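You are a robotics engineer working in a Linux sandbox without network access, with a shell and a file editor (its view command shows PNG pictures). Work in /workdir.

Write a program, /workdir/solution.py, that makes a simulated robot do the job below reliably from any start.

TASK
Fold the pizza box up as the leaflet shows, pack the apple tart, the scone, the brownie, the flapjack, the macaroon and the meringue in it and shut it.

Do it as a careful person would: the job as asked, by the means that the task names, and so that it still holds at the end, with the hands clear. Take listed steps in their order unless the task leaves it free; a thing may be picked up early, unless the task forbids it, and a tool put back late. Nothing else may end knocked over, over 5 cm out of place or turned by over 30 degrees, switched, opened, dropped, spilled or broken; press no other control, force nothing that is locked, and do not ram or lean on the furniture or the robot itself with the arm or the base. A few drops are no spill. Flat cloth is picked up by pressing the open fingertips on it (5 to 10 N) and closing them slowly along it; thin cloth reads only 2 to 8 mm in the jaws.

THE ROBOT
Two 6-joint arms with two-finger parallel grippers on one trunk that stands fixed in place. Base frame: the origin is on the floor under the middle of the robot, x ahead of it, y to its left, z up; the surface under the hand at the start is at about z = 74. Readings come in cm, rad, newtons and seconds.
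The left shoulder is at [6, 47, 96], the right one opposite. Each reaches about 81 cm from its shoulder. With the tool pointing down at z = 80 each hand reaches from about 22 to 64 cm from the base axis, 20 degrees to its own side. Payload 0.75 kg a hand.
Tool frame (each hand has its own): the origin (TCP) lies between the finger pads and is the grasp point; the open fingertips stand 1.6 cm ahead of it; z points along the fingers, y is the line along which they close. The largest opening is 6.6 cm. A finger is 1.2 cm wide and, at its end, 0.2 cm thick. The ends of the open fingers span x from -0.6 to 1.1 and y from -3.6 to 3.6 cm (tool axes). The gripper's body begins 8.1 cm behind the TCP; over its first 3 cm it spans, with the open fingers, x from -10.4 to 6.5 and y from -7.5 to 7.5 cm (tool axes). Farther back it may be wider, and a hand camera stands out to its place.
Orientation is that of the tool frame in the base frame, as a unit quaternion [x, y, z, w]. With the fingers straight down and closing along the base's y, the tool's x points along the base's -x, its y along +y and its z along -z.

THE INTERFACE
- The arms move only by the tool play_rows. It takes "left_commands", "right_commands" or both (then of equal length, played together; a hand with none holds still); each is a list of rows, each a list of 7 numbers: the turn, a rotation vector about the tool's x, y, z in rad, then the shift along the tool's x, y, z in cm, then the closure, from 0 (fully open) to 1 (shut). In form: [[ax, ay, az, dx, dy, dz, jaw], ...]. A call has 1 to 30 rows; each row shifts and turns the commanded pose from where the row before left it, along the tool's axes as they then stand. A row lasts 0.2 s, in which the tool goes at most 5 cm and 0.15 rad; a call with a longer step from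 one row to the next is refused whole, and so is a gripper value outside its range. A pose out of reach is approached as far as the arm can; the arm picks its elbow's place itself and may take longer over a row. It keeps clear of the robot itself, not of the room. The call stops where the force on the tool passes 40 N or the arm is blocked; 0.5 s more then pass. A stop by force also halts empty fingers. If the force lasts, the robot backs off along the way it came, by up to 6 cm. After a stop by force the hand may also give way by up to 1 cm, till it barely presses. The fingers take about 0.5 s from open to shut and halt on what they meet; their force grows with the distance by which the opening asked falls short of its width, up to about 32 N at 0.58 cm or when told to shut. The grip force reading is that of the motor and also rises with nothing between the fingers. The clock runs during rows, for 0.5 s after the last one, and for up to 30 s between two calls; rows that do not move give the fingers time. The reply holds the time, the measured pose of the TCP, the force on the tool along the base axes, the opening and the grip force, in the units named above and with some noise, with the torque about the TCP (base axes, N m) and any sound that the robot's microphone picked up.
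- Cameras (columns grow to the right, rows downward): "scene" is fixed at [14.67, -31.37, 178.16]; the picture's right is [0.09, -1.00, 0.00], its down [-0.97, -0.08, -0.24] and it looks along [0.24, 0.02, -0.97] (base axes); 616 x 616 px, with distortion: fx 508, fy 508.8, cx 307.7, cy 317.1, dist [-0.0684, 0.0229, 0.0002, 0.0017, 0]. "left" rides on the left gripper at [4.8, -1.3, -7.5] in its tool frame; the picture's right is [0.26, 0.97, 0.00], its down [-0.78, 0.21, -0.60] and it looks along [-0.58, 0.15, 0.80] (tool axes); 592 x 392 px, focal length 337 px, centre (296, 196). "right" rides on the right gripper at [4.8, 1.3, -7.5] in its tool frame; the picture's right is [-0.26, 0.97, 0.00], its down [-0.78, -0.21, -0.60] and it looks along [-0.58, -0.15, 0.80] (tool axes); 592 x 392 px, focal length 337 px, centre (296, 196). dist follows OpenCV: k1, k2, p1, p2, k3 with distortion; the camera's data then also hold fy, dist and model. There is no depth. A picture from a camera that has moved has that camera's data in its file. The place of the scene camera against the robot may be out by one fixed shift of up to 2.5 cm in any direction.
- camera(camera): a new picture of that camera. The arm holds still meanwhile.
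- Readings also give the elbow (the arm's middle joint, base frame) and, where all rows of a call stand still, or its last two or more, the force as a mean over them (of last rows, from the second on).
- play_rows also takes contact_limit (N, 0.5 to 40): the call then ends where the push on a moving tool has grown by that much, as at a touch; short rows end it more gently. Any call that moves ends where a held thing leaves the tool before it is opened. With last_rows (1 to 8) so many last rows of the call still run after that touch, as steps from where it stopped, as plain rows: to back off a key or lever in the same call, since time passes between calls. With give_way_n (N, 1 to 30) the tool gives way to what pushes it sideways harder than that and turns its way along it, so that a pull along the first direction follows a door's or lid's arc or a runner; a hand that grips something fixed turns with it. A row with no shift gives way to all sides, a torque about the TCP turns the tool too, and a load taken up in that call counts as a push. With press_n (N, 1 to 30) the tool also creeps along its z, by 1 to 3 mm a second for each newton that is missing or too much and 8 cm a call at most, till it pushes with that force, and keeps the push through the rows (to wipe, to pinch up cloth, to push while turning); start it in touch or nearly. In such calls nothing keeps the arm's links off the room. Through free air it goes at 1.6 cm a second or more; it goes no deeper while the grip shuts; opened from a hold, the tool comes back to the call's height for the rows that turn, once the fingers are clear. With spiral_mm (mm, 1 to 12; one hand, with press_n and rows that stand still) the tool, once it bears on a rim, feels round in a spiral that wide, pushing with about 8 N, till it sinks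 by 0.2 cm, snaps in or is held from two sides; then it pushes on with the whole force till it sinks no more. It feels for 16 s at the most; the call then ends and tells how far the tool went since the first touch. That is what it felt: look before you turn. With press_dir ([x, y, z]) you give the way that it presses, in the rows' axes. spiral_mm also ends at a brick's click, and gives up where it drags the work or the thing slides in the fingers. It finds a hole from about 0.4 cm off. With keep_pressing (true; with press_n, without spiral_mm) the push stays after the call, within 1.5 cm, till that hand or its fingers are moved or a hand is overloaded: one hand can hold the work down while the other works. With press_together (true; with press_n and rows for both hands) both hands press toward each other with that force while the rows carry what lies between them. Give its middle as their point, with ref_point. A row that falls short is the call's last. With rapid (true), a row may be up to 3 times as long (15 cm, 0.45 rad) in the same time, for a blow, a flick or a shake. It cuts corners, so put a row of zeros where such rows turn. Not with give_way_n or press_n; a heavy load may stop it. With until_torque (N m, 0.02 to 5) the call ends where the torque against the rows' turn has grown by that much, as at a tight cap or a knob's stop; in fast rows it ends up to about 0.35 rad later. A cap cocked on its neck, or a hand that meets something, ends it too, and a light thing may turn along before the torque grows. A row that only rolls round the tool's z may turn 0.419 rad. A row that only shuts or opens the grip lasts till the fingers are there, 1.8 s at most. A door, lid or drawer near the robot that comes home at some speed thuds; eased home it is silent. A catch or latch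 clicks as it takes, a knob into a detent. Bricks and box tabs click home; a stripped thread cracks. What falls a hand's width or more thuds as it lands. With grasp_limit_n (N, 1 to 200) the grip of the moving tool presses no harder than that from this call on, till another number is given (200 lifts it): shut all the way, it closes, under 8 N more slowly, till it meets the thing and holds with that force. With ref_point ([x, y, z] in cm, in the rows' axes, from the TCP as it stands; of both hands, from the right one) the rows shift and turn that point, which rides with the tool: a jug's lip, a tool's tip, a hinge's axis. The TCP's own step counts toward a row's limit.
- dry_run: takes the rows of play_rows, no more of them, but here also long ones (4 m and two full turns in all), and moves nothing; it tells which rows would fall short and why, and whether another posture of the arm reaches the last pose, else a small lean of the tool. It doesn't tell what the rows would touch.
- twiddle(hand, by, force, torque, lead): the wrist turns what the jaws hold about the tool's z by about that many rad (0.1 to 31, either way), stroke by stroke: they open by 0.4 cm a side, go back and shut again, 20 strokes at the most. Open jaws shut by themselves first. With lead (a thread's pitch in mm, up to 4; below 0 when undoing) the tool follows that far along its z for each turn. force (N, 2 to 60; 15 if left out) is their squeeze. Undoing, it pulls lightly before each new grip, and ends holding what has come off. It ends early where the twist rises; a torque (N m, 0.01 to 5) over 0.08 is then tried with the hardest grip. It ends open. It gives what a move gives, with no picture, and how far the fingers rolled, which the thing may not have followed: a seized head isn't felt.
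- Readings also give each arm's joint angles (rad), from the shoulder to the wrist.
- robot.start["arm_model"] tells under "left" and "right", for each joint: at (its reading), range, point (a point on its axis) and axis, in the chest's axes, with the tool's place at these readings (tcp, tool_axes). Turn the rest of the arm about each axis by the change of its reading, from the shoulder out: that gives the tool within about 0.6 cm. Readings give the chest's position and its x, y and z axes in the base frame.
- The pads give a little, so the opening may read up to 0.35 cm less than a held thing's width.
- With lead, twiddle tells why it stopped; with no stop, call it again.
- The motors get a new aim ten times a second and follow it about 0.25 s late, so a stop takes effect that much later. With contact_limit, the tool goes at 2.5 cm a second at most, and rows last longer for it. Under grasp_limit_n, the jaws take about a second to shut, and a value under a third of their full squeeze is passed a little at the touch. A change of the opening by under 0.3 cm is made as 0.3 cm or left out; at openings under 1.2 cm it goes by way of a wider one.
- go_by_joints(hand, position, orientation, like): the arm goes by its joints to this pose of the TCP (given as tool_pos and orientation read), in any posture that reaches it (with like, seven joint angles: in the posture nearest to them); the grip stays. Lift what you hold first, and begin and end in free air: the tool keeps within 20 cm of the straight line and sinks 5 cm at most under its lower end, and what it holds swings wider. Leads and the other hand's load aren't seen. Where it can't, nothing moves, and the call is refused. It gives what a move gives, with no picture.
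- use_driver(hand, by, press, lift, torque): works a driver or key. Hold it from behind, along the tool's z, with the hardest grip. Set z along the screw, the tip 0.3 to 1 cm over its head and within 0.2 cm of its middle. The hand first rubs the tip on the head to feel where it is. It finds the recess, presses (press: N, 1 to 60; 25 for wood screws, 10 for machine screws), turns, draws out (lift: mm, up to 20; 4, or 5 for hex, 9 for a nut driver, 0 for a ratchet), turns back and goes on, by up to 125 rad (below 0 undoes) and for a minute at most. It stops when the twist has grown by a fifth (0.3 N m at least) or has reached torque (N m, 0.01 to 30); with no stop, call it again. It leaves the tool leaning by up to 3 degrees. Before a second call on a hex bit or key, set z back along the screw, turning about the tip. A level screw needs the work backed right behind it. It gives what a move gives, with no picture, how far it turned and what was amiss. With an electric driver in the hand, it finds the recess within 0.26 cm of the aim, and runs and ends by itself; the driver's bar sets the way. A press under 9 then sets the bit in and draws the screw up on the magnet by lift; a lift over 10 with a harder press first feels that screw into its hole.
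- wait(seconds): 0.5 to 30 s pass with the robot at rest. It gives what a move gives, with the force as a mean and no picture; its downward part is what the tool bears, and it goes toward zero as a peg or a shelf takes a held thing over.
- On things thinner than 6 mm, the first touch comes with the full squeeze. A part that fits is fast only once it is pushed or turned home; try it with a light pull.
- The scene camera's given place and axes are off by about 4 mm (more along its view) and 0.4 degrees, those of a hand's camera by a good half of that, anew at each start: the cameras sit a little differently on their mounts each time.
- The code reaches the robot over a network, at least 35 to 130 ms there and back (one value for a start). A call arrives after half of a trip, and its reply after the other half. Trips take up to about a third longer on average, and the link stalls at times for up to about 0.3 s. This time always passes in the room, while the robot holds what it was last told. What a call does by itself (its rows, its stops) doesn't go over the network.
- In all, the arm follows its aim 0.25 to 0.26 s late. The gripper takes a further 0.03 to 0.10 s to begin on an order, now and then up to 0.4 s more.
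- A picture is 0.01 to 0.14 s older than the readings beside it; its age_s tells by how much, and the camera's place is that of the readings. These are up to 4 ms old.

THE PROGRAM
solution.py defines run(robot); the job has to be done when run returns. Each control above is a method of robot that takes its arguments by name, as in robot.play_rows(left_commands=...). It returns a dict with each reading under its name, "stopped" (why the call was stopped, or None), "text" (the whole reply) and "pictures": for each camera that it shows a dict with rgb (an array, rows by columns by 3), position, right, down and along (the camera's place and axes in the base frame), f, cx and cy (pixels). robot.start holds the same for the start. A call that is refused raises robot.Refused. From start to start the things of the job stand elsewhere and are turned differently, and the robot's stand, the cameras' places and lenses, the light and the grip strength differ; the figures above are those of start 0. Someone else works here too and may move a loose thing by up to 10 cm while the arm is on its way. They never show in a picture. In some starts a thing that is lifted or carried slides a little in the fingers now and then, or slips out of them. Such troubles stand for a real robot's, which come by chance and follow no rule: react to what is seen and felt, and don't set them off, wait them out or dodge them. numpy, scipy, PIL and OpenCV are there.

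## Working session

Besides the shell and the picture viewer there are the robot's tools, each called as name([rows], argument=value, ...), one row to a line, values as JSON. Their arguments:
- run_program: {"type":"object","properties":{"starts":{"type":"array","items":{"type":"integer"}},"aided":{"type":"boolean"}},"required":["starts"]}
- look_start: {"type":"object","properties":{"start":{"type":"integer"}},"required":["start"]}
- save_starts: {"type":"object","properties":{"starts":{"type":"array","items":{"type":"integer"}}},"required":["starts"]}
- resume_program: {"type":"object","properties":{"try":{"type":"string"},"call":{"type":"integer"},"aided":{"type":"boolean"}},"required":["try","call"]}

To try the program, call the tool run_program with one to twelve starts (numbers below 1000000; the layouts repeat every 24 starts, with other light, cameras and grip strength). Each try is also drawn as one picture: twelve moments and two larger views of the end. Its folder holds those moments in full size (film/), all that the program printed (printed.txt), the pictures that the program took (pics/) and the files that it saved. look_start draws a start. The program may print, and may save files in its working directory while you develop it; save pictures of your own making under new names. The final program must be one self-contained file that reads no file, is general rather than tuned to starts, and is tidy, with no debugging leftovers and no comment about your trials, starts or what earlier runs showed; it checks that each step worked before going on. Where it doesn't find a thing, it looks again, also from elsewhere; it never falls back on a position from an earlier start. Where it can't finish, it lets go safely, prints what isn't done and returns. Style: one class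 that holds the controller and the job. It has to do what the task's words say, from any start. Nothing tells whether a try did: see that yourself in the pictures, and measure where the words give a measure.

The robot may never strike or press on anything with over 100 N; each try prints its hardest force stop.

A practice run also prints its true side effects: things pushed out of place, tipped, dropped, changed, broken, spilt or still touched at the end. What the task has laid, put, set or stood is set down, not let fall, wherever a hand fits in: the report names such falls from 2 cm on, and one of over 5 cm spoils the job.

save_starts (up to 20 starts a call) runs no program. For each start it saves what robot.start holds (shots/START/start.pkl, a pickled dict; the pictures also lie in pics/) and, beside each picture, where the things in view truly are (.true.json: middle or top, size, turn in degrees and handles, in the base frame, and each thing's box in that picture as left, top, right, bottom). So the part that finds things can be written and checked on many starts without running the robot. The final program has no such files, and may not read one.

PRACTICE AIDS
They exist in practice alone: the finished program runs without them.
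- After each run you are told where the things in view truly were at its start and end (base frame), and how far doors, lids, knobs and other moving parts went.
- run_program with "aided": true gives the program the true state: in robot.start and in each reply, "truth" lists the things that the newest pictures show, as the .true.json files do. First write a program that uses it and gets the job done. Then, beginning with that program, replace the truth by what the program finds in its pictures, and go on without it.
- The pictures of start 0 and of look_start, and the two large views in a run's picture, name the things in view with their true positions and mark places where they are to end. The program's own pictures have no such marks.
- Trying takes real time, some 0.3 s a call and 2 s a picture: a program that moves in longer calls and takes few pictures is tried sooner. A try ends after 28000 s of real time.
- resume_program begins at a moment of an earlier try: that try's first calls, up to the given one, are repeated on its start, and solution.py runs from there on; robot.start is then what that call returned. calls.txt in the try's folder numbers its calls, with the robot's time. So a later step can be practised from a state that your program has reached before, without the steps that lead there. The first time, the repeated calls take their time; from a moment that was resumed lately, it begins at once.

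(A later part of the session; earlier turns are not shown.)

```bash
cd /workdir; cat src/e_pack.py src/f_lid.py src/run.py
```

```text
    # ---------------------------------------------------------------- seeing the pastries

    def tone_map(self, view, near, radius, height, cell):
        """The picture laid flat at a height, as the logarithms of brightness, red / green and green / blue."""
        steps = np.arange(-round(radius / cell), round(radius / cell) + 1) * cell
        ground = near + np.stack([*np.meshgrid(steps, steps, indexing="ij"), np.full((len(steps),) * 2, height)], axis=-1)
        red, green, blue = np.moveaxis(sample(view.colours, view.pixels(ground)), -1, 0)
        tones = np.dstack([(red + green + blue) / 3, red - green, green - blue])
        tones[(ground[..., 0] < 20) | (ground[..., 0] > 71) | ((ground - view.place) @ view.axes[:, 2] < 1)] = math.nan
        return cv2.GaussianBlur(tones, (3, 3), 0.7)

    def table_tone(self, view):
        tones = self.tone_map(view, vec(46, -15, TABLE), 45, 0, 0.5).reshape(-1, 3)
        tones = tones[tones[:, 0] > np.nanpercentile(tones[:, 0], 90) - 0.6]
        warmth = tones[:, 1] + tones[:, 2]
        return np.median(tones[warmth < np.percentile(warmth, 20) + 0.12], axis=0) * (0, 1, 1)

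    def match_pastry(self, view, table, kind, near, radius, cell, yaws):
        """The pastry within radius of a place that fits the picture best, by its outline and its colour."""
        tones, margin = self.tone_map(view, near, radius + 3.6, kind.rim_height, cell), round(3.6 / cell)
        size = len(tones) - 2 * margin
        slopes = np.nan_to_num(np.gradient(tones / np.float32((1.0, 0.4, 0.45)), cell, axis=(0, 1)))
        edges = [np.tanh(np.linalg.norm(slopes[0] * cosd(out) + slopes[1] * sind(out), axis=-1) / 0.6) for out in range(0, 180, 15)]
        edges = [cv2.GaussianBlur(edge - 0.5 * edges[number - 6], (0, 0), 0.1 / cell) for number, edge in enumerate(edges)]

        def mean_at(points):
            return np.mean([layer[x:x + size, y:y + size] for layer, point in points
                            for x, y in [np.round(point[:2] / cell).astype(int) + margin]], axis=0)

        rim, smooth = Pastry(kind._replace(round=True), near).rim(), cv2.blur(np.nan_to_num(tones - table), (3, 3))
        seen = mean_at((smooth, point * part) for point, _ in rim[::2] for part in (0.3, 0.65))
        seen[..., 0] -= mean_at((smooth[..., 0], 3.4 * unit(point)) for point, _ in rim)
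        tint = vec(0, *kind.colour[1:])
        gap, way = seen - kind.colour, unit(tint)
        misfit = (gap[..., 0] / 0.3) ** 2 + (gap @ way / (0.06 + 0.2 * tint @ way)) ** 2 + (gap @ np.cross(X, way) / (0.05 + 0.07 * tint @ way)) ** 2
        found = []
        for yaw in yaws:
            scores = mean_at((edges[round(out / 15) % 12], point) for point, out in Pastry(kind, near, yaw).rim()) / (1 + (misfit / 7) ** 2)
            best = np.unravel_index(scores.argmax(), scores.shape)
            found.append(Pastry(kind, near + vec(*np.subtract(best, size // 2) * cell, 0), yaw, float(scores.max())))
        return max(found, key=lambda pastry: pastry.score)

    def spot_pastry(self, view, name, near, radius):
        """What looks most like the named pastry in a picture, within radius of a place."""
        kind, table = KINDS[name], self.table_tone(view)
        rough = self.match_pastry(view, table, kind, near, radius, 0.2, (0,) if kind.round else range(0, 180, 10))
        best = self.match_pastry(view, table, kind, rough.spot, 0.5, 0.07, (0,) if kind.round else rough.yaw + np.arange(-8, 9, 2))
        return best._replace(score=rough.score)

    def survey(self):
        """Finds the loose pastries: with the scene camera and, where that leaves a doubt, with the right hand's."""
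        seen, found = [], {}
        for view in itertools.chain([self.find_box()[0]], self.overviews()):
            seen += [(name, self.spot_pastry(view, name, vec(46, -22, TABLE), 42)) for name in KINDS]
            found = {}
            for name, pastry in sorted(seen, key=lambda one: -one[1].score):
                if (name not in found and pastry.score > (0.62 if name in self.packed else 0.38)
                        and all(other.distance(pastry.spot) > 0.5 for other in found.values())):
                    found[name] = pastry
            if all(name in self.packed or name in found and found[name].score > 0.55 for name in KINDS):
                break
        self.loose = {name: pastry for name, pastry in found.items() if np.abs(self.on_box(pastry.spot)).max() > 9}
        self.packed = {name: self.on_box(found[name].spot) if name in found else self.packed[name]
                       for name in {*found, *self.packed} - {*self.loose}}

    def sight_pastries(self, view, hand, count):
        """The pastries' rims in the picture of an arm that has been measured by only so many others."""
        points, pixels, normals = [], [], []
        for name, known in self.loose.items():
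            seen = self.spot_pastry(view, name, known.spot, 6 if count < 2 else 2.5)
            rim = np.array([point for point, _ in known.rim()]) + known.kind.rim_height * UP
            if seen.score > 0.58:
                middle = view.pixels(seen.spot + rim.mean(0))
                points += [self.on_box(known.spot + point) for point in rim]
                pixels += list(view.pixels(seen.spot + rim))
                normals += [unit(pixel - middle) / 3 for pixel in view.pixels(seen.spot + rim)]
        return Fit((), {}, float(len(points) > 24), *map(np.array, (points, pixels, normals)))

    # ---------------------------------------------------------------- packing

    def grasp_axes(self, jaw, tilt):
        """The hand's axes with the jaws closing along the heading jaw and the fingers tilted about that line."""
        return turn(UP, jaw - 90) @ turn(Y, -tilt) @ DOWN

    def grasp_place(self, spot, axes):
        """The TCP's place for a pastry that stands at spot, with the fingertips' lowest corner just over its foot."""
        height = max(0.6 * axes[2, 0], -1.1 * axes[2, 0]) - TIP * axes[2, 2] + 0.4
        return vec(*(spot - axes[:, 2] * (1.0 - height) / axes[2, 2] - 0.25 * axes[:, 0])[:2], spot[2] + height)

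    def reachable(self, place, axes, hand):
        """Whether the arm gets there, and 7 cm higher, without being stretched out or near a joint's stop."""
        postures = [self.posture(place + UP * up, axes, hand) for up in (0, 7)]
        return all(joint_margin(q) > 0.1 and q[2] > 0.42 and q[4] > 0.25 for q in postures)

    def best_grasp(self, name, hands, tilts):
        """The cheapest way to take a loose pastry with room for the fingers, or None."""
        pastry, found = self.loose[name], []
        ways = ([(jaw, pastry.kind.width) for jaw in range(-180, 180, 15)] if pastry.kind.round else
                [(pastry.yaw + quarter, pastry.kind.width if quarter % 180 else pastry.kind.length) for quarter in (0, 90, 180, 270)])
        for hand, (jaw, width) in itertools.product(hands, ways):
            for tilt in tilts:
                axes = self.grasp_axes(jaw, tilt)
                if self.reachable(self.grasp_place(pastry.spot, axes), axes, hand):
                    fingers = [pastry.spot + axes @ vec(0, side * min(OPEN, width + 2) / 2, -back) for side in (-1, 1) for back in (0, 3)]
                    room = min([self.loose[other].distance(finger) for other in self.loose if other != name for finger in fingers] + [2.0])
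                    askew = abs(wrap(jaw - 90 - heading(pastry.spot - shoulder(hand))))
                    found.append(Grasp(tilt + 20 * (2 - room) ** 2 + askew / 15 + 12 * (width > 5) + 4 * (hand == "left"), hand, jaw, tilt, width))
                    break
        return min(found, default=None)

    def holds(self, grasp):
        return abs(self.opening(grasp.hand) - grasp.width + 0.2) < 0.9

    def pick(self, name, grasp):
        """Takes a pastry gently, after a close look at it; tells whether it is in the jaws."""
        hand, pastry, wide = grasp.hand, self.loose[name], min(OPEN, grasp.width + 2.1)
        axes = self.grasp_axes(grasp.jaw, grasp.tilt)
        self.park("left" if hand == "right" else "right")
        self.travel(self.grasp_place(pastry.spot, axes) + axes @ vec(2.2, 0, -7), axes, hand, opening=OPEN, floor=9)
        self.pause(0.5)
        seen = self.spot_pastry(self.view(hand), name, pastry.spot, 2.4)
        self.tell(f'close look {name} {seen.score:.2f} {seen.spot - pastry.spot}', hand)
        if seen.score < 0.38 or np.linalg.norm(seen.spot - pastry.spot) > 2:
            return False
        axes = turn(UP, 0 if pastry.kind.round else np.clip(wrap(seen.yaw - pastry.yaw, 90), -12, 12)) @ axes
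        trust = np.interp(grasp.tilt, (20, 40), (0.65, 0.4)) if np.linalg.norm(seen.spot - pastry.spot) < 1.4 else 1
        place = self.grasp_place(pastry.spot + trust * (seen.spot - pastry.spot), axes)
        self.settle(place + 3 * UP, axes, hand, opening=wide)
        for above in (0.6, 0):
            self.move(aim(place + above * UP, axes), hand=hand, step=1.0)
        self.tell('astride', hand)
        self.grip(0, hand, grasp_limit_n=3)
        self.tell('gripped', hand)
        return self.holds(grasp)

    def carry(self, grasp, spot, jaw):
        """Carries the held pastry low over the table and sets it down at a spot; tells whether it got there."""
        hand, (start, start_axes) = grasp.hand, self.pose(grasp.hand)
        axes = self.grasp_axes(jaw, grasp.tilt)
        place = self.grasp_place(spot, axes)
        place[2] = start[2] + spot[2] - TABLE
        stages = [(place, 3.2)]
        if spot[2] > TABLE:
            stages = [(self.centre + 19 * unit((start - self.centre) * (1, 1, 0)) + (start[2] - TABLE) * UP, 3.2), (place, 6.2)]
        for to, clear in stages:
            for _ in range(3):
                if not self.holds(grasp) or self.travel(to + clear * UP, axes, hand, floor=to[2] + clear - TABLE):
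                    break
        self.tell('over', hand)
        there = self.holds(grasp) and np.linalg.norm((self.pose(hand)[0] - place)[:2]) < 1.5
        if there:
            self.move(aim(place + UP, axes), hand=hand, step=1.5)
            self.move(aim(place, axes), hand=hand, step=0.4)
            self.tell('down', hand)
            there = self.holds(grasp)
            self.grip(self.opening(hand) + 1.1, hand)
            self.shift(6.2 * UP, hand, step=1.5)
        return there

    def free_place(self, places, taken, wanted):
        """The first of the places that is as far as wanted from all taken ones, else the farthest."""
        return max(places, key=lambda place: min([wanted] + [math.dist(place[:2], other[:2]) for other in taken]))

    def fetch(self, name):
        """Puts a pastry in the box or, if it lies too far off for that, nearer to it; tells whether all went as meant."""
        near = self.best_grasp(name, ["right"], range(0, 16, 3))
        grasp = near if near and near.cost < 45 else self.best_grasp(name, HANDS, range(15, 46, 3))
        if grasp is None:
            raise Unfinished(f"the {name} is out of reach")
        if not self.pick(name, grasp):
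            return False
        pastry = self.loose.pop(name)
        if grasp.hand == "right" and grasp.tilt <= 15:
            cell = self.free_place([*CELLS, *itertools.product(range(-6, 7), range(-5, 6))], self.packed.values(), 5.3)
            done = self.carry(grasp, self.at(*cell, CARD), self.yaw - 90)
            self.packed.update({name: vec(*cell, 0)} if done else {})
            return done

        def facing(spot):
            return heading(spot - shoulder(grasp.hand)) + 90

        spots = [spot for spot in (vec(x, y, TABLE) for x in (36, 31, 40, 44, 48) for y in (-2, -6, 2))
                 for axes in [self.grasp_axes(facing(spot), grasp.tilt)] if self.reachable(self.grasp_place(spot, axes), axes, grasp.hand)]
        spot = self.free_place(spots or [pastry.spot], [other.spot for other in self.loose.values()], 9)
        jaw = facing(spot)
        self.loose[name] = pastry._replace(spot=spot, yaw=pastry.yaw + jaw - grasp.jaw)
        return self.carry(grasp, spot, jaw)

    def put_down(self, hand):
        """Lowers what a hand may still hold to the table, opens the jaws and lifts the hand."""
        place, axes = self.pose(hand)
        if self.closure[hand] == 1 and self.opening(hand) > 2:
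            self.move(aim(vec(*place[:2], self.grasp_place(vec(0, 0, TABLE + CARD), axes)[2]), axes), hand=hand, step=0.8, contact_limit=12)
        self.grip(min(OPEN, self.opening(hand) + 1.5), hand)
        self.shift(max(TABLE + 9 - self.pose(hand)[0][2], 0) * UP, hand, step=1.5)

    def pack(self):
        """Packs the pastries, those nearest to the right arm first."""
        self.survey()
        self.calibrate("left", 6, [self.on_box(pastry.spot)[:2] for pastry in self.loose.values()] or [(0, 0)], self.sight_pastries)
        for _ in range(24):
            name = min(self.loose, key=lambda name: np.linalg.norm(self.loose[name].spot - shoulder("right")), default=None)
            if name is None or not self.fetch(name):
                for hand in HANDS:
                    self.put_down(hand)
                self.survey()
                if not self.loose:
                    break
        missing = [name for name in KINDS if name not in self.packed]
        if missing:
            raise Unfinished("not packed: " + ", ".join(missing))

    # ---------------------------------------------------------------- shutting the box

    def on_lid(self, wall, slope, along, inward=0.0, x=0.0):
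        """The point that far along the lid and inward from it, with the back wall and the lid at these angles to the table."""
        return self.at(*(vec(x, 10.16, CARD / 2) + turn(X, wall) @ Y * 5.07 + turn(X, slope) @ vec(0, along, inward)))

    def lid_axes(self, roll):
        """A hand's axes across the lid's creases, with its wrist leaning toward the box's front by roll."""
        return turn(UP, self.yaw) @ turn(X, 180 + roll)

    def hold_box(self):
        """The left hand takes the near side and presses it down."""
        place, axes, *_ = self.finger_aim(self.at(9.65, -4.3, 3.2), self.grasp_axes(self.yaw + 180, 45), 0, 2.3)
        self.travel(place + 4 * UP, axes, "left", opening=2.3, floor=11)
        self.settle(place + 3 * UP, axes, "left")
        self.move(aim(place, axes), hand="left", step=1.0)
        self.tell('astride', 'left')
        self.grip(0, "left", grasp_limit_n=200)
        self.move(aim(*self.goal["left"][:2], 0, 5), hand="left", loaded=True)
        self.tell('held', 'left')

    def let_box_go(self):
        self.move(aim(*self.goal["left"][:2]), hand="left", loaded=True)
        self.grip(2.2, "left")
        self.shift(UP - 15 * self.pose("left")[1][:, 2], "left", step=1.5)

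    def lift_lid(self):
        """Creases the back wall by lifting the lid by its flap, and leaves it half raised."""
        def holding(slope, lag=0.0, opening=0.0, radius=1.8, pull=0.0):
            axes = self.lid_axes(slope + self.angles["flap"] - 90 - lag)
            return self.finger_aim(self.on_lid(0.9 * slope, slope, 19.37, x=-2) - radius * axes[:, 2], axes @ turn(Y, -24), 0, opening,
                                   turn(UP, self.yaw) @ turn(X, slope) @ Y * pull)

        start = self.angles["back wall"] + self.angles["lid"]
        self.travel(*holding(start, 0, 4, 5)[:2], opening=4, floor=self.headroom())
        self.move(holding(start, 0, 4), step=1.5)
        self.tell('astride')
        self.grip(0, grasp_limit_n=200)
        self.tell('gripped')
        for chunk in np.array_split(np.linspace(start, 100, 31)[1:], 3):
            self.persist(*(holding(slope, np.interp(slope, (0, 20, 70, 100), (0, 8, 12, 24)), pull=np.interp(slope, (10, 30), (0, 1.5)))
                           for slope in chunk))
            self.tell(f'lift {chunk[-1]:.0f}')
        self.pause(2)
        self.persist(*(holding(slope, np.interp(slope, (55, 96), (-15, 20))) for slope in range(96, 44, -3)))
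        self.tell('back')
        self.move(*[holding(45, 0, 3)] * 2, holding(45, 0, 3, 7), loaded=True, step=1.5)
        self.tell('off')
        self.angles["back wall"] = max(start, 30.0)

    def lower_lid(self):
        """Pushes the lid over from behind, and keeps it down with its flap just over the front wall."""
        def behind(slope, along=16.5, clear=0.0):
            return self.finger_aim(self.on_lid(min(np.interp(slope, (30, 110), (30, 90)), slope), slope, along, -0.35 - clear),
                                   self.lid_axes(-np.interp(slope, (30, 60, 110, 165), (50, 42, 30, 0))), 0, 0)

        start = min(self.angles["back wall"] + self.angles["lid"] - 6, 140)
        place, axes, *_ = behind(start, 24, 2.5)
        self.travel(place + 8 * UP, axes, opening=0, floor=self.headroom() + 4)
        self.move(behind(start, 24, 2.5), behind(start, clear=2.5), step=1.5, grasp_limit_n=200)
        self.tell('behind')
        if self.closure["left"] == 1:
            self.move(*map(behind, np.linspace(start, 112, 22)), loaded=True)
            self.tell('push 112')
            self.let_box_go()
            start = 112
        self.move(*map(behind, np.linspace(start, 152, 9)), loaded=True, step=1.0)
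        self.tell('push 152')
        self.move(self.over_lid(1.4, 10), loaded=True, step=1.0)
        self.tell('slid')

    def over_lid(self, y, height, push=0.0):
        """The waypoint that puts the right hand's shut fingertips over the box's middle line, leaning back."""
        return self.finger_aim(self.at(0, y, height), self.lid_axes(-35), 0, 0, push)

    def tuck_flap(self):
        """The left hand's fingers bend the flap under the lid and bring both down, while the right hand backs the box.

        The right hand then takes over the lid."""
        def astride(slope, ahead, clear=0.0):
            axes = self.lid_axes(slope - 141)
            return self.finger_aim(self.on_lid(90, slope, 16.7 + ahead, 1.07) - clear * axes[:, 2], axes, 0, 3.9)

        self.travel(*astride(152, 11, 1)[:2], "left", opening=3.9, floor=17)
        self.settle(*astride(152, 4.6, 2.5)[:2], "left")
        self.move(astride(152, 2.6, 1), astride(158, 2.4), hand="left", step=1.0)
        self.tell('block', 'left')
        self.move(self.over_lid(13.2, 8.2), self.over_lid(11.7, 4), step=2)
        self.settle(*self.over_lid(10.45, 4)[:2])
        self.tell('backstop')
        for slope, ahead in ((158, 1.2), (159, 0.5), (160, 0), (164, 0), (167, 0), (170, 0), (173, 0)):
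            self.move(astride(slope, ahead), hand="left", loaded=True, step=0.6)
            self.tell(f'tuck {slope}', 'left')
        self.move(self.over_lid(12, 5), self.over_lid(11, 9), self.over_lid(-0.5, 9.5), step=2)
        self.tell('over')
        self.move(self.over_lid(-0.5, 6.0), loaded=True, step=0.6)
        self.tell('holding')
        self.move(astride(173, 0.2, 2), astride(173, 0.5, 6), hand="left", loaded=True, step=0.6)
        self.tell('withdrawn', 'left')
        self.park("left")

    def press_lid(self):
        self.move(self.over_lid(-0.5, 5.3), self.over_lid(-0.5, 4.9, 8), loaded=True, step=0.5)
        self.pause(2)
        self.tell('pressed')
        self.move(self.over_lid(-0.5, 7), self.over_lid(8, 24), loaded=True, step=1.5)
        self.tell('off')

    def read_lid(self):
        """Measures the back wall and the lid; tells whether they are clearly seen to be shut."""
        self.angles.update(LID_SHAPES[0])
        quality = self.look(0, -3, 180, {"lid": (40, 94), "back wall": (52, 88)}, height=26, steady=True)
        return quality > 0.28 and self.angles["back wall"] + self.angles["lid"] > 168

    def shut_box(self):
        """Folds the back wall up and the lid down, with the wings and the flap inside."""
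        self.move_box("right side", *LID_PLACE, within=1.5)
        self.look(0, 8, 180)
        self.park("right")
        self.calibrate("left", 5, ((0, 0), (8, -6), (0, -8), (8, 6), (-6, -6)), self.sight_box)
        self.park("left")
        for _ in range(7):
            slope = self.angles["back wall"] + self.angles["lid"]
            if slope < 100 and self.closure["left"] < 1:
                self.hold_box()
            if slope < 20:
                self.lift_lid()
                self.look(0, 22, 180, {"back wall": (3, 54), "flap": (45, 96)}, height=24, steady=True)
                continue
            if slope < 165:
                self.lower_lid()
                self.tuck_flap()
            else:
                self.travel(*self.over_lid(-0.5, 9)[:2], opening=0, floor=16)
            self.press_lid()
            if self.read_lid():
                return
            self.find_box(guesses=LID_SHAPES)
            if self.read_lid():
                return
        raise Unfinished("the lid does not stay shut")

    # ---------------------------------------------------------------- the job

    def run(self):
        steps = {"finding the blank": self.take_bearings, "folding the box": self.fold_box,
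                 "packing the pastries": self.pack, "shutting the box": self.shut_box}
        for number, step in enumerate(steps.values()):
            try:
                step()
            except (Unfinished, self.robot.Refused) as trouble:
                print(f"Not done: {', '.join([*steps][number:])}: {trouble}.")
                break
        else:
            print("The box is folded, packed and shut.")
        for hand in HANDS:
            try:
                self.put_down(hand)
                self.park(hand)
            except (Unfinished, self.robot.Refused) as trouble:
                print(f"The {hand} hand is not clear of the work: {trouble}.")


def run(robot):
    PizzaBoxJob(robot).run()
```

```bash
cd /workdir; cat src/dev.py; cat tmp/e.py; cat dev/sum.py; cat tmp/m5.py; cat dev/mock.py | head -80
```

```text
# ======================================================= development harness
import pickle, base64, time, re
np.set_printoptions(precision=2, suppress=True, linewidth=220)
LOG=open('log.txt','w')
def log(*a):
    print(*a,file=LOG); LOG.flush()
class Spy:
    def __init__(s, robot, n):
        s.r=robot; s.start=robot.start; s.Refused=robot.Refused; s.n=n; s.truth={}; s.fresh=[]; s.note(robot.start)
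    def note(s, r):
        if r.get('truth'):
            s.fresh=[t['name'] for t in r['truth']]
            for t in r['truth']: s.truth[t['name']]=t
        return r
    def __getattr__(s, k):
        def f(**kw):
            r=getattr(s.r,k)(**kw); s.n+=1
            if r.get('stopped'): log(f'  [{s.n}] STOP', r['stopped'].replace('stopped in ','').replace(' (right hand)','')[:70])
            for l in r['text'].split('\n'):
                if 'out of reach' in l or 'sound' in l or 'hear' in l or 'click' in l or 'thud' in l: log(f'  [{s.n}] !!', l[:200])
            return s.note(r)
        return f
SHORT={'right side':'Rs','left side':'Ls','front wall':'Fw','wall top':'Wt','inner wall':'Iw','right front ear':'Rfe','left front ear':'Lfe','right back ear':'Rbe','left back ear':'Lbe','back wall':'Bw','lid':'Lid','right wing':'Rw','left wing':'Lw','flap':'Fl'}
def own(k): return k[10:].replace('lid ','')
class Dev(PizzaBoxJob):
    gauge=None; cheat=False; nlook=0; origin=np.zeros(3)
    def raw_box(s):
        T=s.robot.truth; b=T['pizza box']; c=vec(*b['centre'][:2],TABLE); yaw=b['yaw']
        P={'right side':(9.65,0),'left side':(-9.65,0),'front wall':(0,-10.17),'back wall':(0,10.16)}
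        pr=[(vec(*P[k],0),vec(*T['pizza box '+k]['pivot'][:2],TABLE)) for k in P if 'pizza box '+k in s.robot.fresh]+[(vec(0,0,0),c)]
        if len(pr)>2:
            a=np.array([p[0] for p in pr]); w=np.array([p[1] for p in pr]); a0,w0=a.mean(0),w.mean(0); a=a-a0; w=w-w0
            yaw=math.degrees(math.atan2((a[:,0]*w[:,1]-a[:,1]*w[:,0]).sum(),(a[:,:2]*w[:,:2]).sum())); c=w0-turn(UP,yaw)@a0
        return c,yaw
    def to_mine(s,p):
        if s.gauge is None: return p
        return s.gauge[0]+turn(UP,s.gauge[2])@(p-s.gauge[1])
    def true_box(s):
        c,yaw=s.raw_box(); return s.to_mine(c),yaw+(s.gauge[2] if s.gauge else 0)
    def set_gauge(s):
        if s.robot.truth:
            c,yaw=s.raw_box(); s.gauge=(s.centre.copy(),c,wrap(s.yaw-yaw)); log('gauge',s.centre-c,round(s.gauge[2],2))
    def true_angles(s):
        T=s.robot.truth; a={own(k):t['now'] for k,t in T.items() if 'now' in t and own(k) in SHORT}
        if 'pizza box lid' in s.robot.fresh and 'pizza box back wall' not in s.robot.fresh:
            c,yaw=s.raw_box(); p=turn(UP,-yaw)@(vec(*T['pizza box lid']['pivot'])-c); a['back wall']=math.degrees(math.atan2(p[2]-0.15,p[1]-10.16))
        return a
    def fresh(s): return {own(k) for k in s.robot.fresh}|({'back wall'} if 'pizza box lid' in s.robot.fresh else set())
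    def keep(s,view,**kw):
        s.nlook+=1
        img=cv2.imencode('.jpg',np.clip(np.nan_to_num(np.exp(view.colours)-6+.5),0,255).astype(np.uint8),[cv2.IMWRITE_JPEG_QUALITY,97,cv2.IMWRITE_JPEG_SAMPLING_FACTOR,cv2.IMWRITE_JPEG_SAMPLING_FACTOR_444])[1]
        rec=dict(img=img,cam=tuple(view[1:]),before=(s.centre.copy(),s.yaw,dict(s.angles)),n=s.robot.n,**kw)
        if s.robot.truth: rec.update(box=s.true_box(),angles=s.true_angles(),fresh=s.fresh(),things={k:{**t,'centre':s.to_mine(vec(*t['centre']))} for k,t in s.robot.truth.items() if not k.startswith('pizza') and 'centre' in t})
        with open('looks.pkl','ab') as f: pickle.dump(rec,f)
    def accept(s,view,fit,focus,free,missed):
        s.keep(view,focus=focus,free=dict(free),fit=(fit.pose,fit.angles,fit.quality))
        ok=super().accept(view,fit,focus,free,missed); txt=''
        if s.robot.truth:
            c,yaw=s.true_box(); A=s.true_angles(); loc=turn(UP,-s.yaw)@(focus-s.centre); err=(fit.pose[1]+fit.pose[0]@loc-c-turn(UP,yaw)@loc)[:2]; dy=wrap(heading(fit.pose[0][:,0])-yaw)
            txt=f"err {err} {dy:.1f} "+' '.join(f"{SHORT[k]}={fit.angles[k]:.0f}/{A.get(k,0):.0f}{'' if k in s.fresh() else '?'}" for k in free)
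            s._bad=np.linalg.norm(err)>0.5 or abs(dy)>1.5 or not ok
        else: txt=f"box {fit.pose[1][0]:.1f},{fit.pose[1][1]:.1f},{heading(fit.pose[0][:,0])%360:.1f} "+' '.join(f"{SHORT[k]}={fit.angles[k]:.0f}" for k in free)
        if s.robot.truth and ok and (s._bad or any(k in s.fresh() and abs(fit.angles[k]-A[k]-(A['wall top']-fit.angles['wall top'] if k=='inner wall' else 0))>7 for k in free)): txt+=' WRONG'
        log(f"{s.robot.n} LOOK{s.nlook} q {fit.quality:.2f} {txt} {'' if ok else 'MISSED'}")
        s._looked=True; s._free=list(free)
        return ok or (s.cheat and bool(s.robot.truth))
    def located(s,view,fit,unknown,attempt):
        s.keep(view,kind='scene',unknown=list(unknown),fit=(fit.pose,fit.angles,fit.quality),attempt=attempt,elbows={h:s.reading[h+'_elbow'] for h in HANDS})
        ok=super().located(view,fit,unknown,attempt); txt=f"box {fit.pose[1][0]:.1f},{fit.pose[1][1]:.1f},{heading(fit.pose[0][:,0])%360:.1f}"
        if s.robot.truth: c,yaw=s.true_box(); txt=f"err {(fit.pose[1]-c)[:2]} {wrap(heading(fit.pose[0][:,0])-yaw):.1f}"
        log(f"{s.robot.n} SCENE{s.nlook} a{attempt} q {fit.quality:.2f} n {len(fit.points)} {txt} Fw={fit.angles['front wall']:.0f} Lid={fit.angles['lid']+fit.angles['back wall']:.0f} {'' if ok else 'REJECTED'}")
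        return ok
    def adopt(s,fit):
        super().adopt(fit)
        if s.cheat and s.robot.truth and getattr(s,'_looked',False):
            A=s.true_angles()
            for k in s._free:
                if k not in s.fresh(): continue
                v=A[k]+(A['wall top']-s.angles['wall top'] if k=='inner wall' else 0)
                if abs(s.angles[k]-v)>7: log('   CHEAT',k,round(s.angles[k]),'->',round(v)); s.angles[k]=v
            if s._bad: log('   CHEAT pose'); s.centre,s.yaw=s.true_box()
        s._looked=False
    def tell(s,tag='',hand='right'):
        p,R=s.pose(hand); o=s.opening(hand); txt=''
        c,yaw=s.true_box() if s.robot.truth else (s.centre,s.yaw); B=turn(UP,yaw)
        tips=[B.T@(p+R@vec(0,k*o/2,TIP)-c)-s.origin for k in (-1,1)]
        txt=f"{np.round(tips[0],1)}{np.round(tips[1],1)}"
        if s.robot.truth:
            b=s.robot.truth['pizza box']
            txt+=f" box {c[0]:.1f},{c[1]:.1f},{yaw%360:.1f}"+(f" z{b['centre'][2]} t{b['tilt']}" if b['tilt'] or b['centre'][2]>74.2 else '')+' '+' '.join(f"{SHORT[k]}={v:.0f}" for k,v in s.true_angles().items() if abs(v)>1.5 and k in s.fresh())
        r=s.reading
        log(re.sub(' +',' ',f"{s.robot.n} {tag}: op {o:.2f}/{r[hand+'_gripper_force']:.0f} F{np.round(s.force(hand)).astype(int)} M{np.round(r[hand+'_moment'],1)} {txt}").replace('[ ','['))
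    def true_spot(s,n): return s.to_mine(vec(*s.robot.truth[n]['centre'][:2],TABLE))
    def view(s,camera):
        v=super().view(camera); s._cam=camera; return v
    def spot_pastry(s,view,name,near,radius):
        p=super().spot_pastry(view,name,near,radius)
        if getattr(s,'_kept',None) is not view: s._kept=view; s.keep(view,kind='pastry',camera=s._cam,name=name,near=near,radius=radius)
        if radius==2.4 and s.robot.truth: log(f'   close {name} {s._cam} score {p.score:.2f} err {(p.spot-s.true_spot(name))[:2]} yaw {wrap(p.yaw-s.robot.truth[name]["yaw"],90):.0f}')
        return p
    def survey(s):
        super().survey(); T=s.robot.truth
        log(s.robot.n,'survey',' '.join(f"{n[:4]} {p.score:.2f}"+(f" {np.linalg.norm(p.spot-s.true_spot(n)):.1f}" if T else f"{p.spot[:2]}") for n,p in s.loose.items()),'| packed',' '.join(f"{n[:4]}{np.round(p[:2],1)}" for n,p in s.packed.items()))
    def carry(s,grasp,spot,jaw):
        r=super().carry(grasp,spot,jaw); n=s._name
        if s.robot.truth: t=s.robot.truth[n]; log(f"   carried {r} off {(s.true_spot(n)-spot)[:2]} z {t['foot_top_z'][0]} tilt {t['tilt']}")
        return r
    def pick(s,name,grasp):
        s._name=name; log('-- pick',name,s.loose[name].spot[:2],grasp.hand,f'cost {grasp.cost:.0f} jaw {grasp.jaw:.0f} tilt {grasp.tilt} t={s.reading["time"]:.0f}'); return super().pick(name,grasp)
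    def calibrate(s,hand,*a):
        super().calibrate(hand,*a); log('errors',hand,np.round(s.errors[hand]/ARM_DOUBT,1))
    def take_bearings(s):
        super().take_bearings(); s.set_gauge()
    def mark(s,name):
        s.pause(0.5)
        st={k:v for k,v in s.__dict__.items() if k not in ('robot','reading') and not k.startswith('_')}
        st['mount']={h:tuple(m[1:]) for h,m in s.mount.items()}; st['loose']={n:tuple(p[1:]) for n,p in s.loose.items()}
        pickle.dump((s.robot.n,st,s.robot.truth),open(f'mark_{name}.pkl','wb')); log(f'== mark {name} at call {s.robot.n}, t={s.reading["time"]}')
def traced(name):
    f=getattr(PizzaBoxJob,name)
    def g(s,*a,**k):
        log('--',name,*[round(x,1) if isinstance(x,float) else x for x in a if not isinstance(x,np.ndarray)],f"t={s.reading['time']:.0f}"); return f(s,*a,**k)
    setattr(Dev,name,g)
for _n in ('prise','fold_over','slide_box','swing_ear','crease_wall_top','roll_in','seat_front','hold_box','lift_lid','lower_lid','tuck_flap','press_lid'): traced(_n)
def marked(name):
    f=getattr(PizzaBoxJob,name)
    def g(s,*a,**k):
        r=f(s,*a,**k); s.mark(name+''.join('_'+x for x in a[:1])); return r
    setattr(Dev,name,g)
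for _n in ('fold_sides','fold_ears','crease_front','lock_front'): marked(_n)
def make(robot):
    if not STATE: return Dev(Spy(robot,0))
    n,st,truth=pickle.loads(base64.b64decode(STATE)); spy=Spy(robot,n); spy.truth={**truth,**spy.truth}
    d=Dev.__new__(Dev); d.robot=spy; d.reading=robot.start; d.__dict__.update(st); d.mount={h:View(None,*m) for h,m in st['mount'].items()}; d.loose={n:Pastry(KINDS[n],*p) for n,p in st.get('loose',{}).items()}; d.packed=st.get('packed',{}); d.scene_pose=st.get('scene_pose',{}); return d
def steps(d,*names):
    import traceback
    try:
        for n in names: getattr(d,n)(); d.mark(n)
        log('ALL DONE')
    except Unfinished as e: log('UNFINISHED',e); print(e)
    except Exception: log('CRASH',traceback.format_exc()); print(traceback.format_exc()[-600:])
    for h in HANDS: d.put_down(h); d.park(h)
    d.keep(d.view('scene'),kind='scene'); log('time',d.reading['time'])
def run(robot):
    steps(make(robot),'take_bearings','fold_box','pack','shut_box')
import sys,glob,re
for f in sorted(glob.glob(f'/workdir/runs/{sys.argv[1]}*/log.txt')):
    L=open(f).read().split('\n'); steps=[]
    for l in L:
        if l.startswith('-- '):
            w=l.split(); steps.append({'prise':'p','fold_over':'f','slide_box':'S','swing_ear':'e','crease_wall_top':'w','roll_in':'R','seat_front':'T','pick':'k','hold_box':'H','lift_lid':'L','lower_lid':'W','tuck_flap':'U','press_lid':'P'}.get(w[1],'?'))
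        elif l.startswith('== mark'): steps.append('|')
        elif 'MISSED' in l: steps.append('m')
        elif 'WRONG' in l: steps.append('*')
        elif 'REJECTED' in l: steps.append('x')
        elif 'click' in l: steps.append("'"*l.count('click'))
        elif 'thud' in l: steps.append('!')
    end=[l for l in L if l.startswith(('ALL DONE','UNFINISHED','CRASH','time'))]
    print(f.split('/')[-2],''.join(steps),' '.join(end)[:90])
exec(open('/workdir/dev/mock.py').read())
m=Mock(); j=MJ(m)
t=time.time(); v,f=j.find_box(); print(j.centre,j.yaw,f.quality,len(f.points),time.time()-t)
j.scene_pose={'place':v.place,'axes':v.axes}
t=time.time(); v,f=j.find_box(unknown={'right side':(0,72)},park=False); print(j.centre,j.yaw,f.quality,len(f.points),time.time()-t)
t=time.time(); v,f=j.find_box(guesses=({},dict.fromkeys(FRONT,90.))); print(j.centre,j.yaw,f.quality,len(f.points),j.angles['front wall'],time.time()-t)
j.accept=lambda *a:True; j.adopt=lambda f:None; j.find_box=lambda **k:True
j.centre=vec(42,-44,TABLE); j.yaw=180
for name in ('right side','left side','right wing','left wing','flap','front wall'):
  for st in (False,True):
    j.look_along(name,{name:(24,30)},standing=st); c=j.camera_pose(j.joints(),'right',j.errors['right'])['place']
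    h,o,_=j.crease(name); print(name,st,'camera out/up',round((c-h)@o,1),round((c-h)[2],1),np.round(j.joints(),2))
j.angles.update({'right side':90,'left side':90}); m.held['right']=0.2
j.slide_box('right side',40,-9,190); j.centre=vec(42,-44,TABLE); j.yaw=180
j.angles.update({'front wall':40,'wall top':48,'inner wall':42}); j.fold_over('front wall',40,97,lean=30,width=5.1); j.angles['front wall']=50; j.roll_in()
print(min(w[0] for w in m.worst))
j.centre=vec(42,-44,TABLE); j.yaw=180; m.worst.clear()
for e in EARS:
    j.angles[e]=-40; j.swing_ear(e,158); print(e,min(w[0] for w in m.worst)); m.worst.clear()
j.centre=vec(40,-9,TABLE); j.yaw=190; j.angles.update({'back wall':32,'flap':70}); j.park('right'); j.hold_box(); j.lower_lid(); j.tuck_flap(); j.press_lid(); print('lid',min(w[0] for w in m.worst))
exec(open('/workdir/dev/V.py').read())
class Mock:
    class Refused(Exception): pass
    def __init__(s):
        st=pickle.load(open('/workdir/shots/0/start.pkl','rb')); s.r=dict(st); s.start=st; s.t=0; s.worst=[]; s.tag=''; s.held={h:0 for h in HANDS}
        s.p={h:(vec(*st[h+'_tool_pos']),Rotation.from_quat(st[h+'_orientation']).as_matrix()) for h in HANDS}
        s.q={h:np.delete(vec(*st[h+'_joint angles']),2) for h in HANDS}
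    def play_rows(s,**k):
        for h in HANDS:
            for row in k.get(h+'_commands',[]):
                p,R=s.p[h]; s.p[h]=p,R=p+R@vec(*row[3:6]),R@spin(row[:3]); s.t+=0.2
                q=inverse_kinematics(p,R,h,s.q[h]); 
                s.worst.append((joint_margin(q),None if q is None else abs(q[4]),s.tag,h,p,q)); s.q[h]=s.q[h] if q is None else q
                p2,R2=forward_kinematics(s.q[h]+gravity_sag(s.q[h]),h)
                s.r={**s.r,h+'_tool_pos':p2,h+'_orientation':Rotation.from_matrix(R2).as_quat(),h+'_joint angles':np.insert(s.q[h]+gravity_sag(s.q[h]),2,0),h+'_opening':max(OPEN*(1-row[6]),s.held[h])}
        s.t+=0.6; s.r={**s.r,'stopped':None,'text':'','time':s.t}; return s.r
    def wait(s,seconds): s.t+=seconds; return s.r
    def camera(s,camera): return s.start
class MJ(PizzaBoxJob):
    verbose=False
    def tell(s,tag='',hand='right'):
        s.robot.tag=tag
        if s.verbose: print(tag,hand,np.round(s.on_box(s.fingertip(-1,hand)),1),np.round(s.on_box(s.fingertip(1,hand)),1),np.round(s.joints(hand),2))
FOLDED={**FLAT,**{k:90. for k in PANELS if k not in ('base','back wall','lid') and 'tab' not in k},'flap':70.}
```

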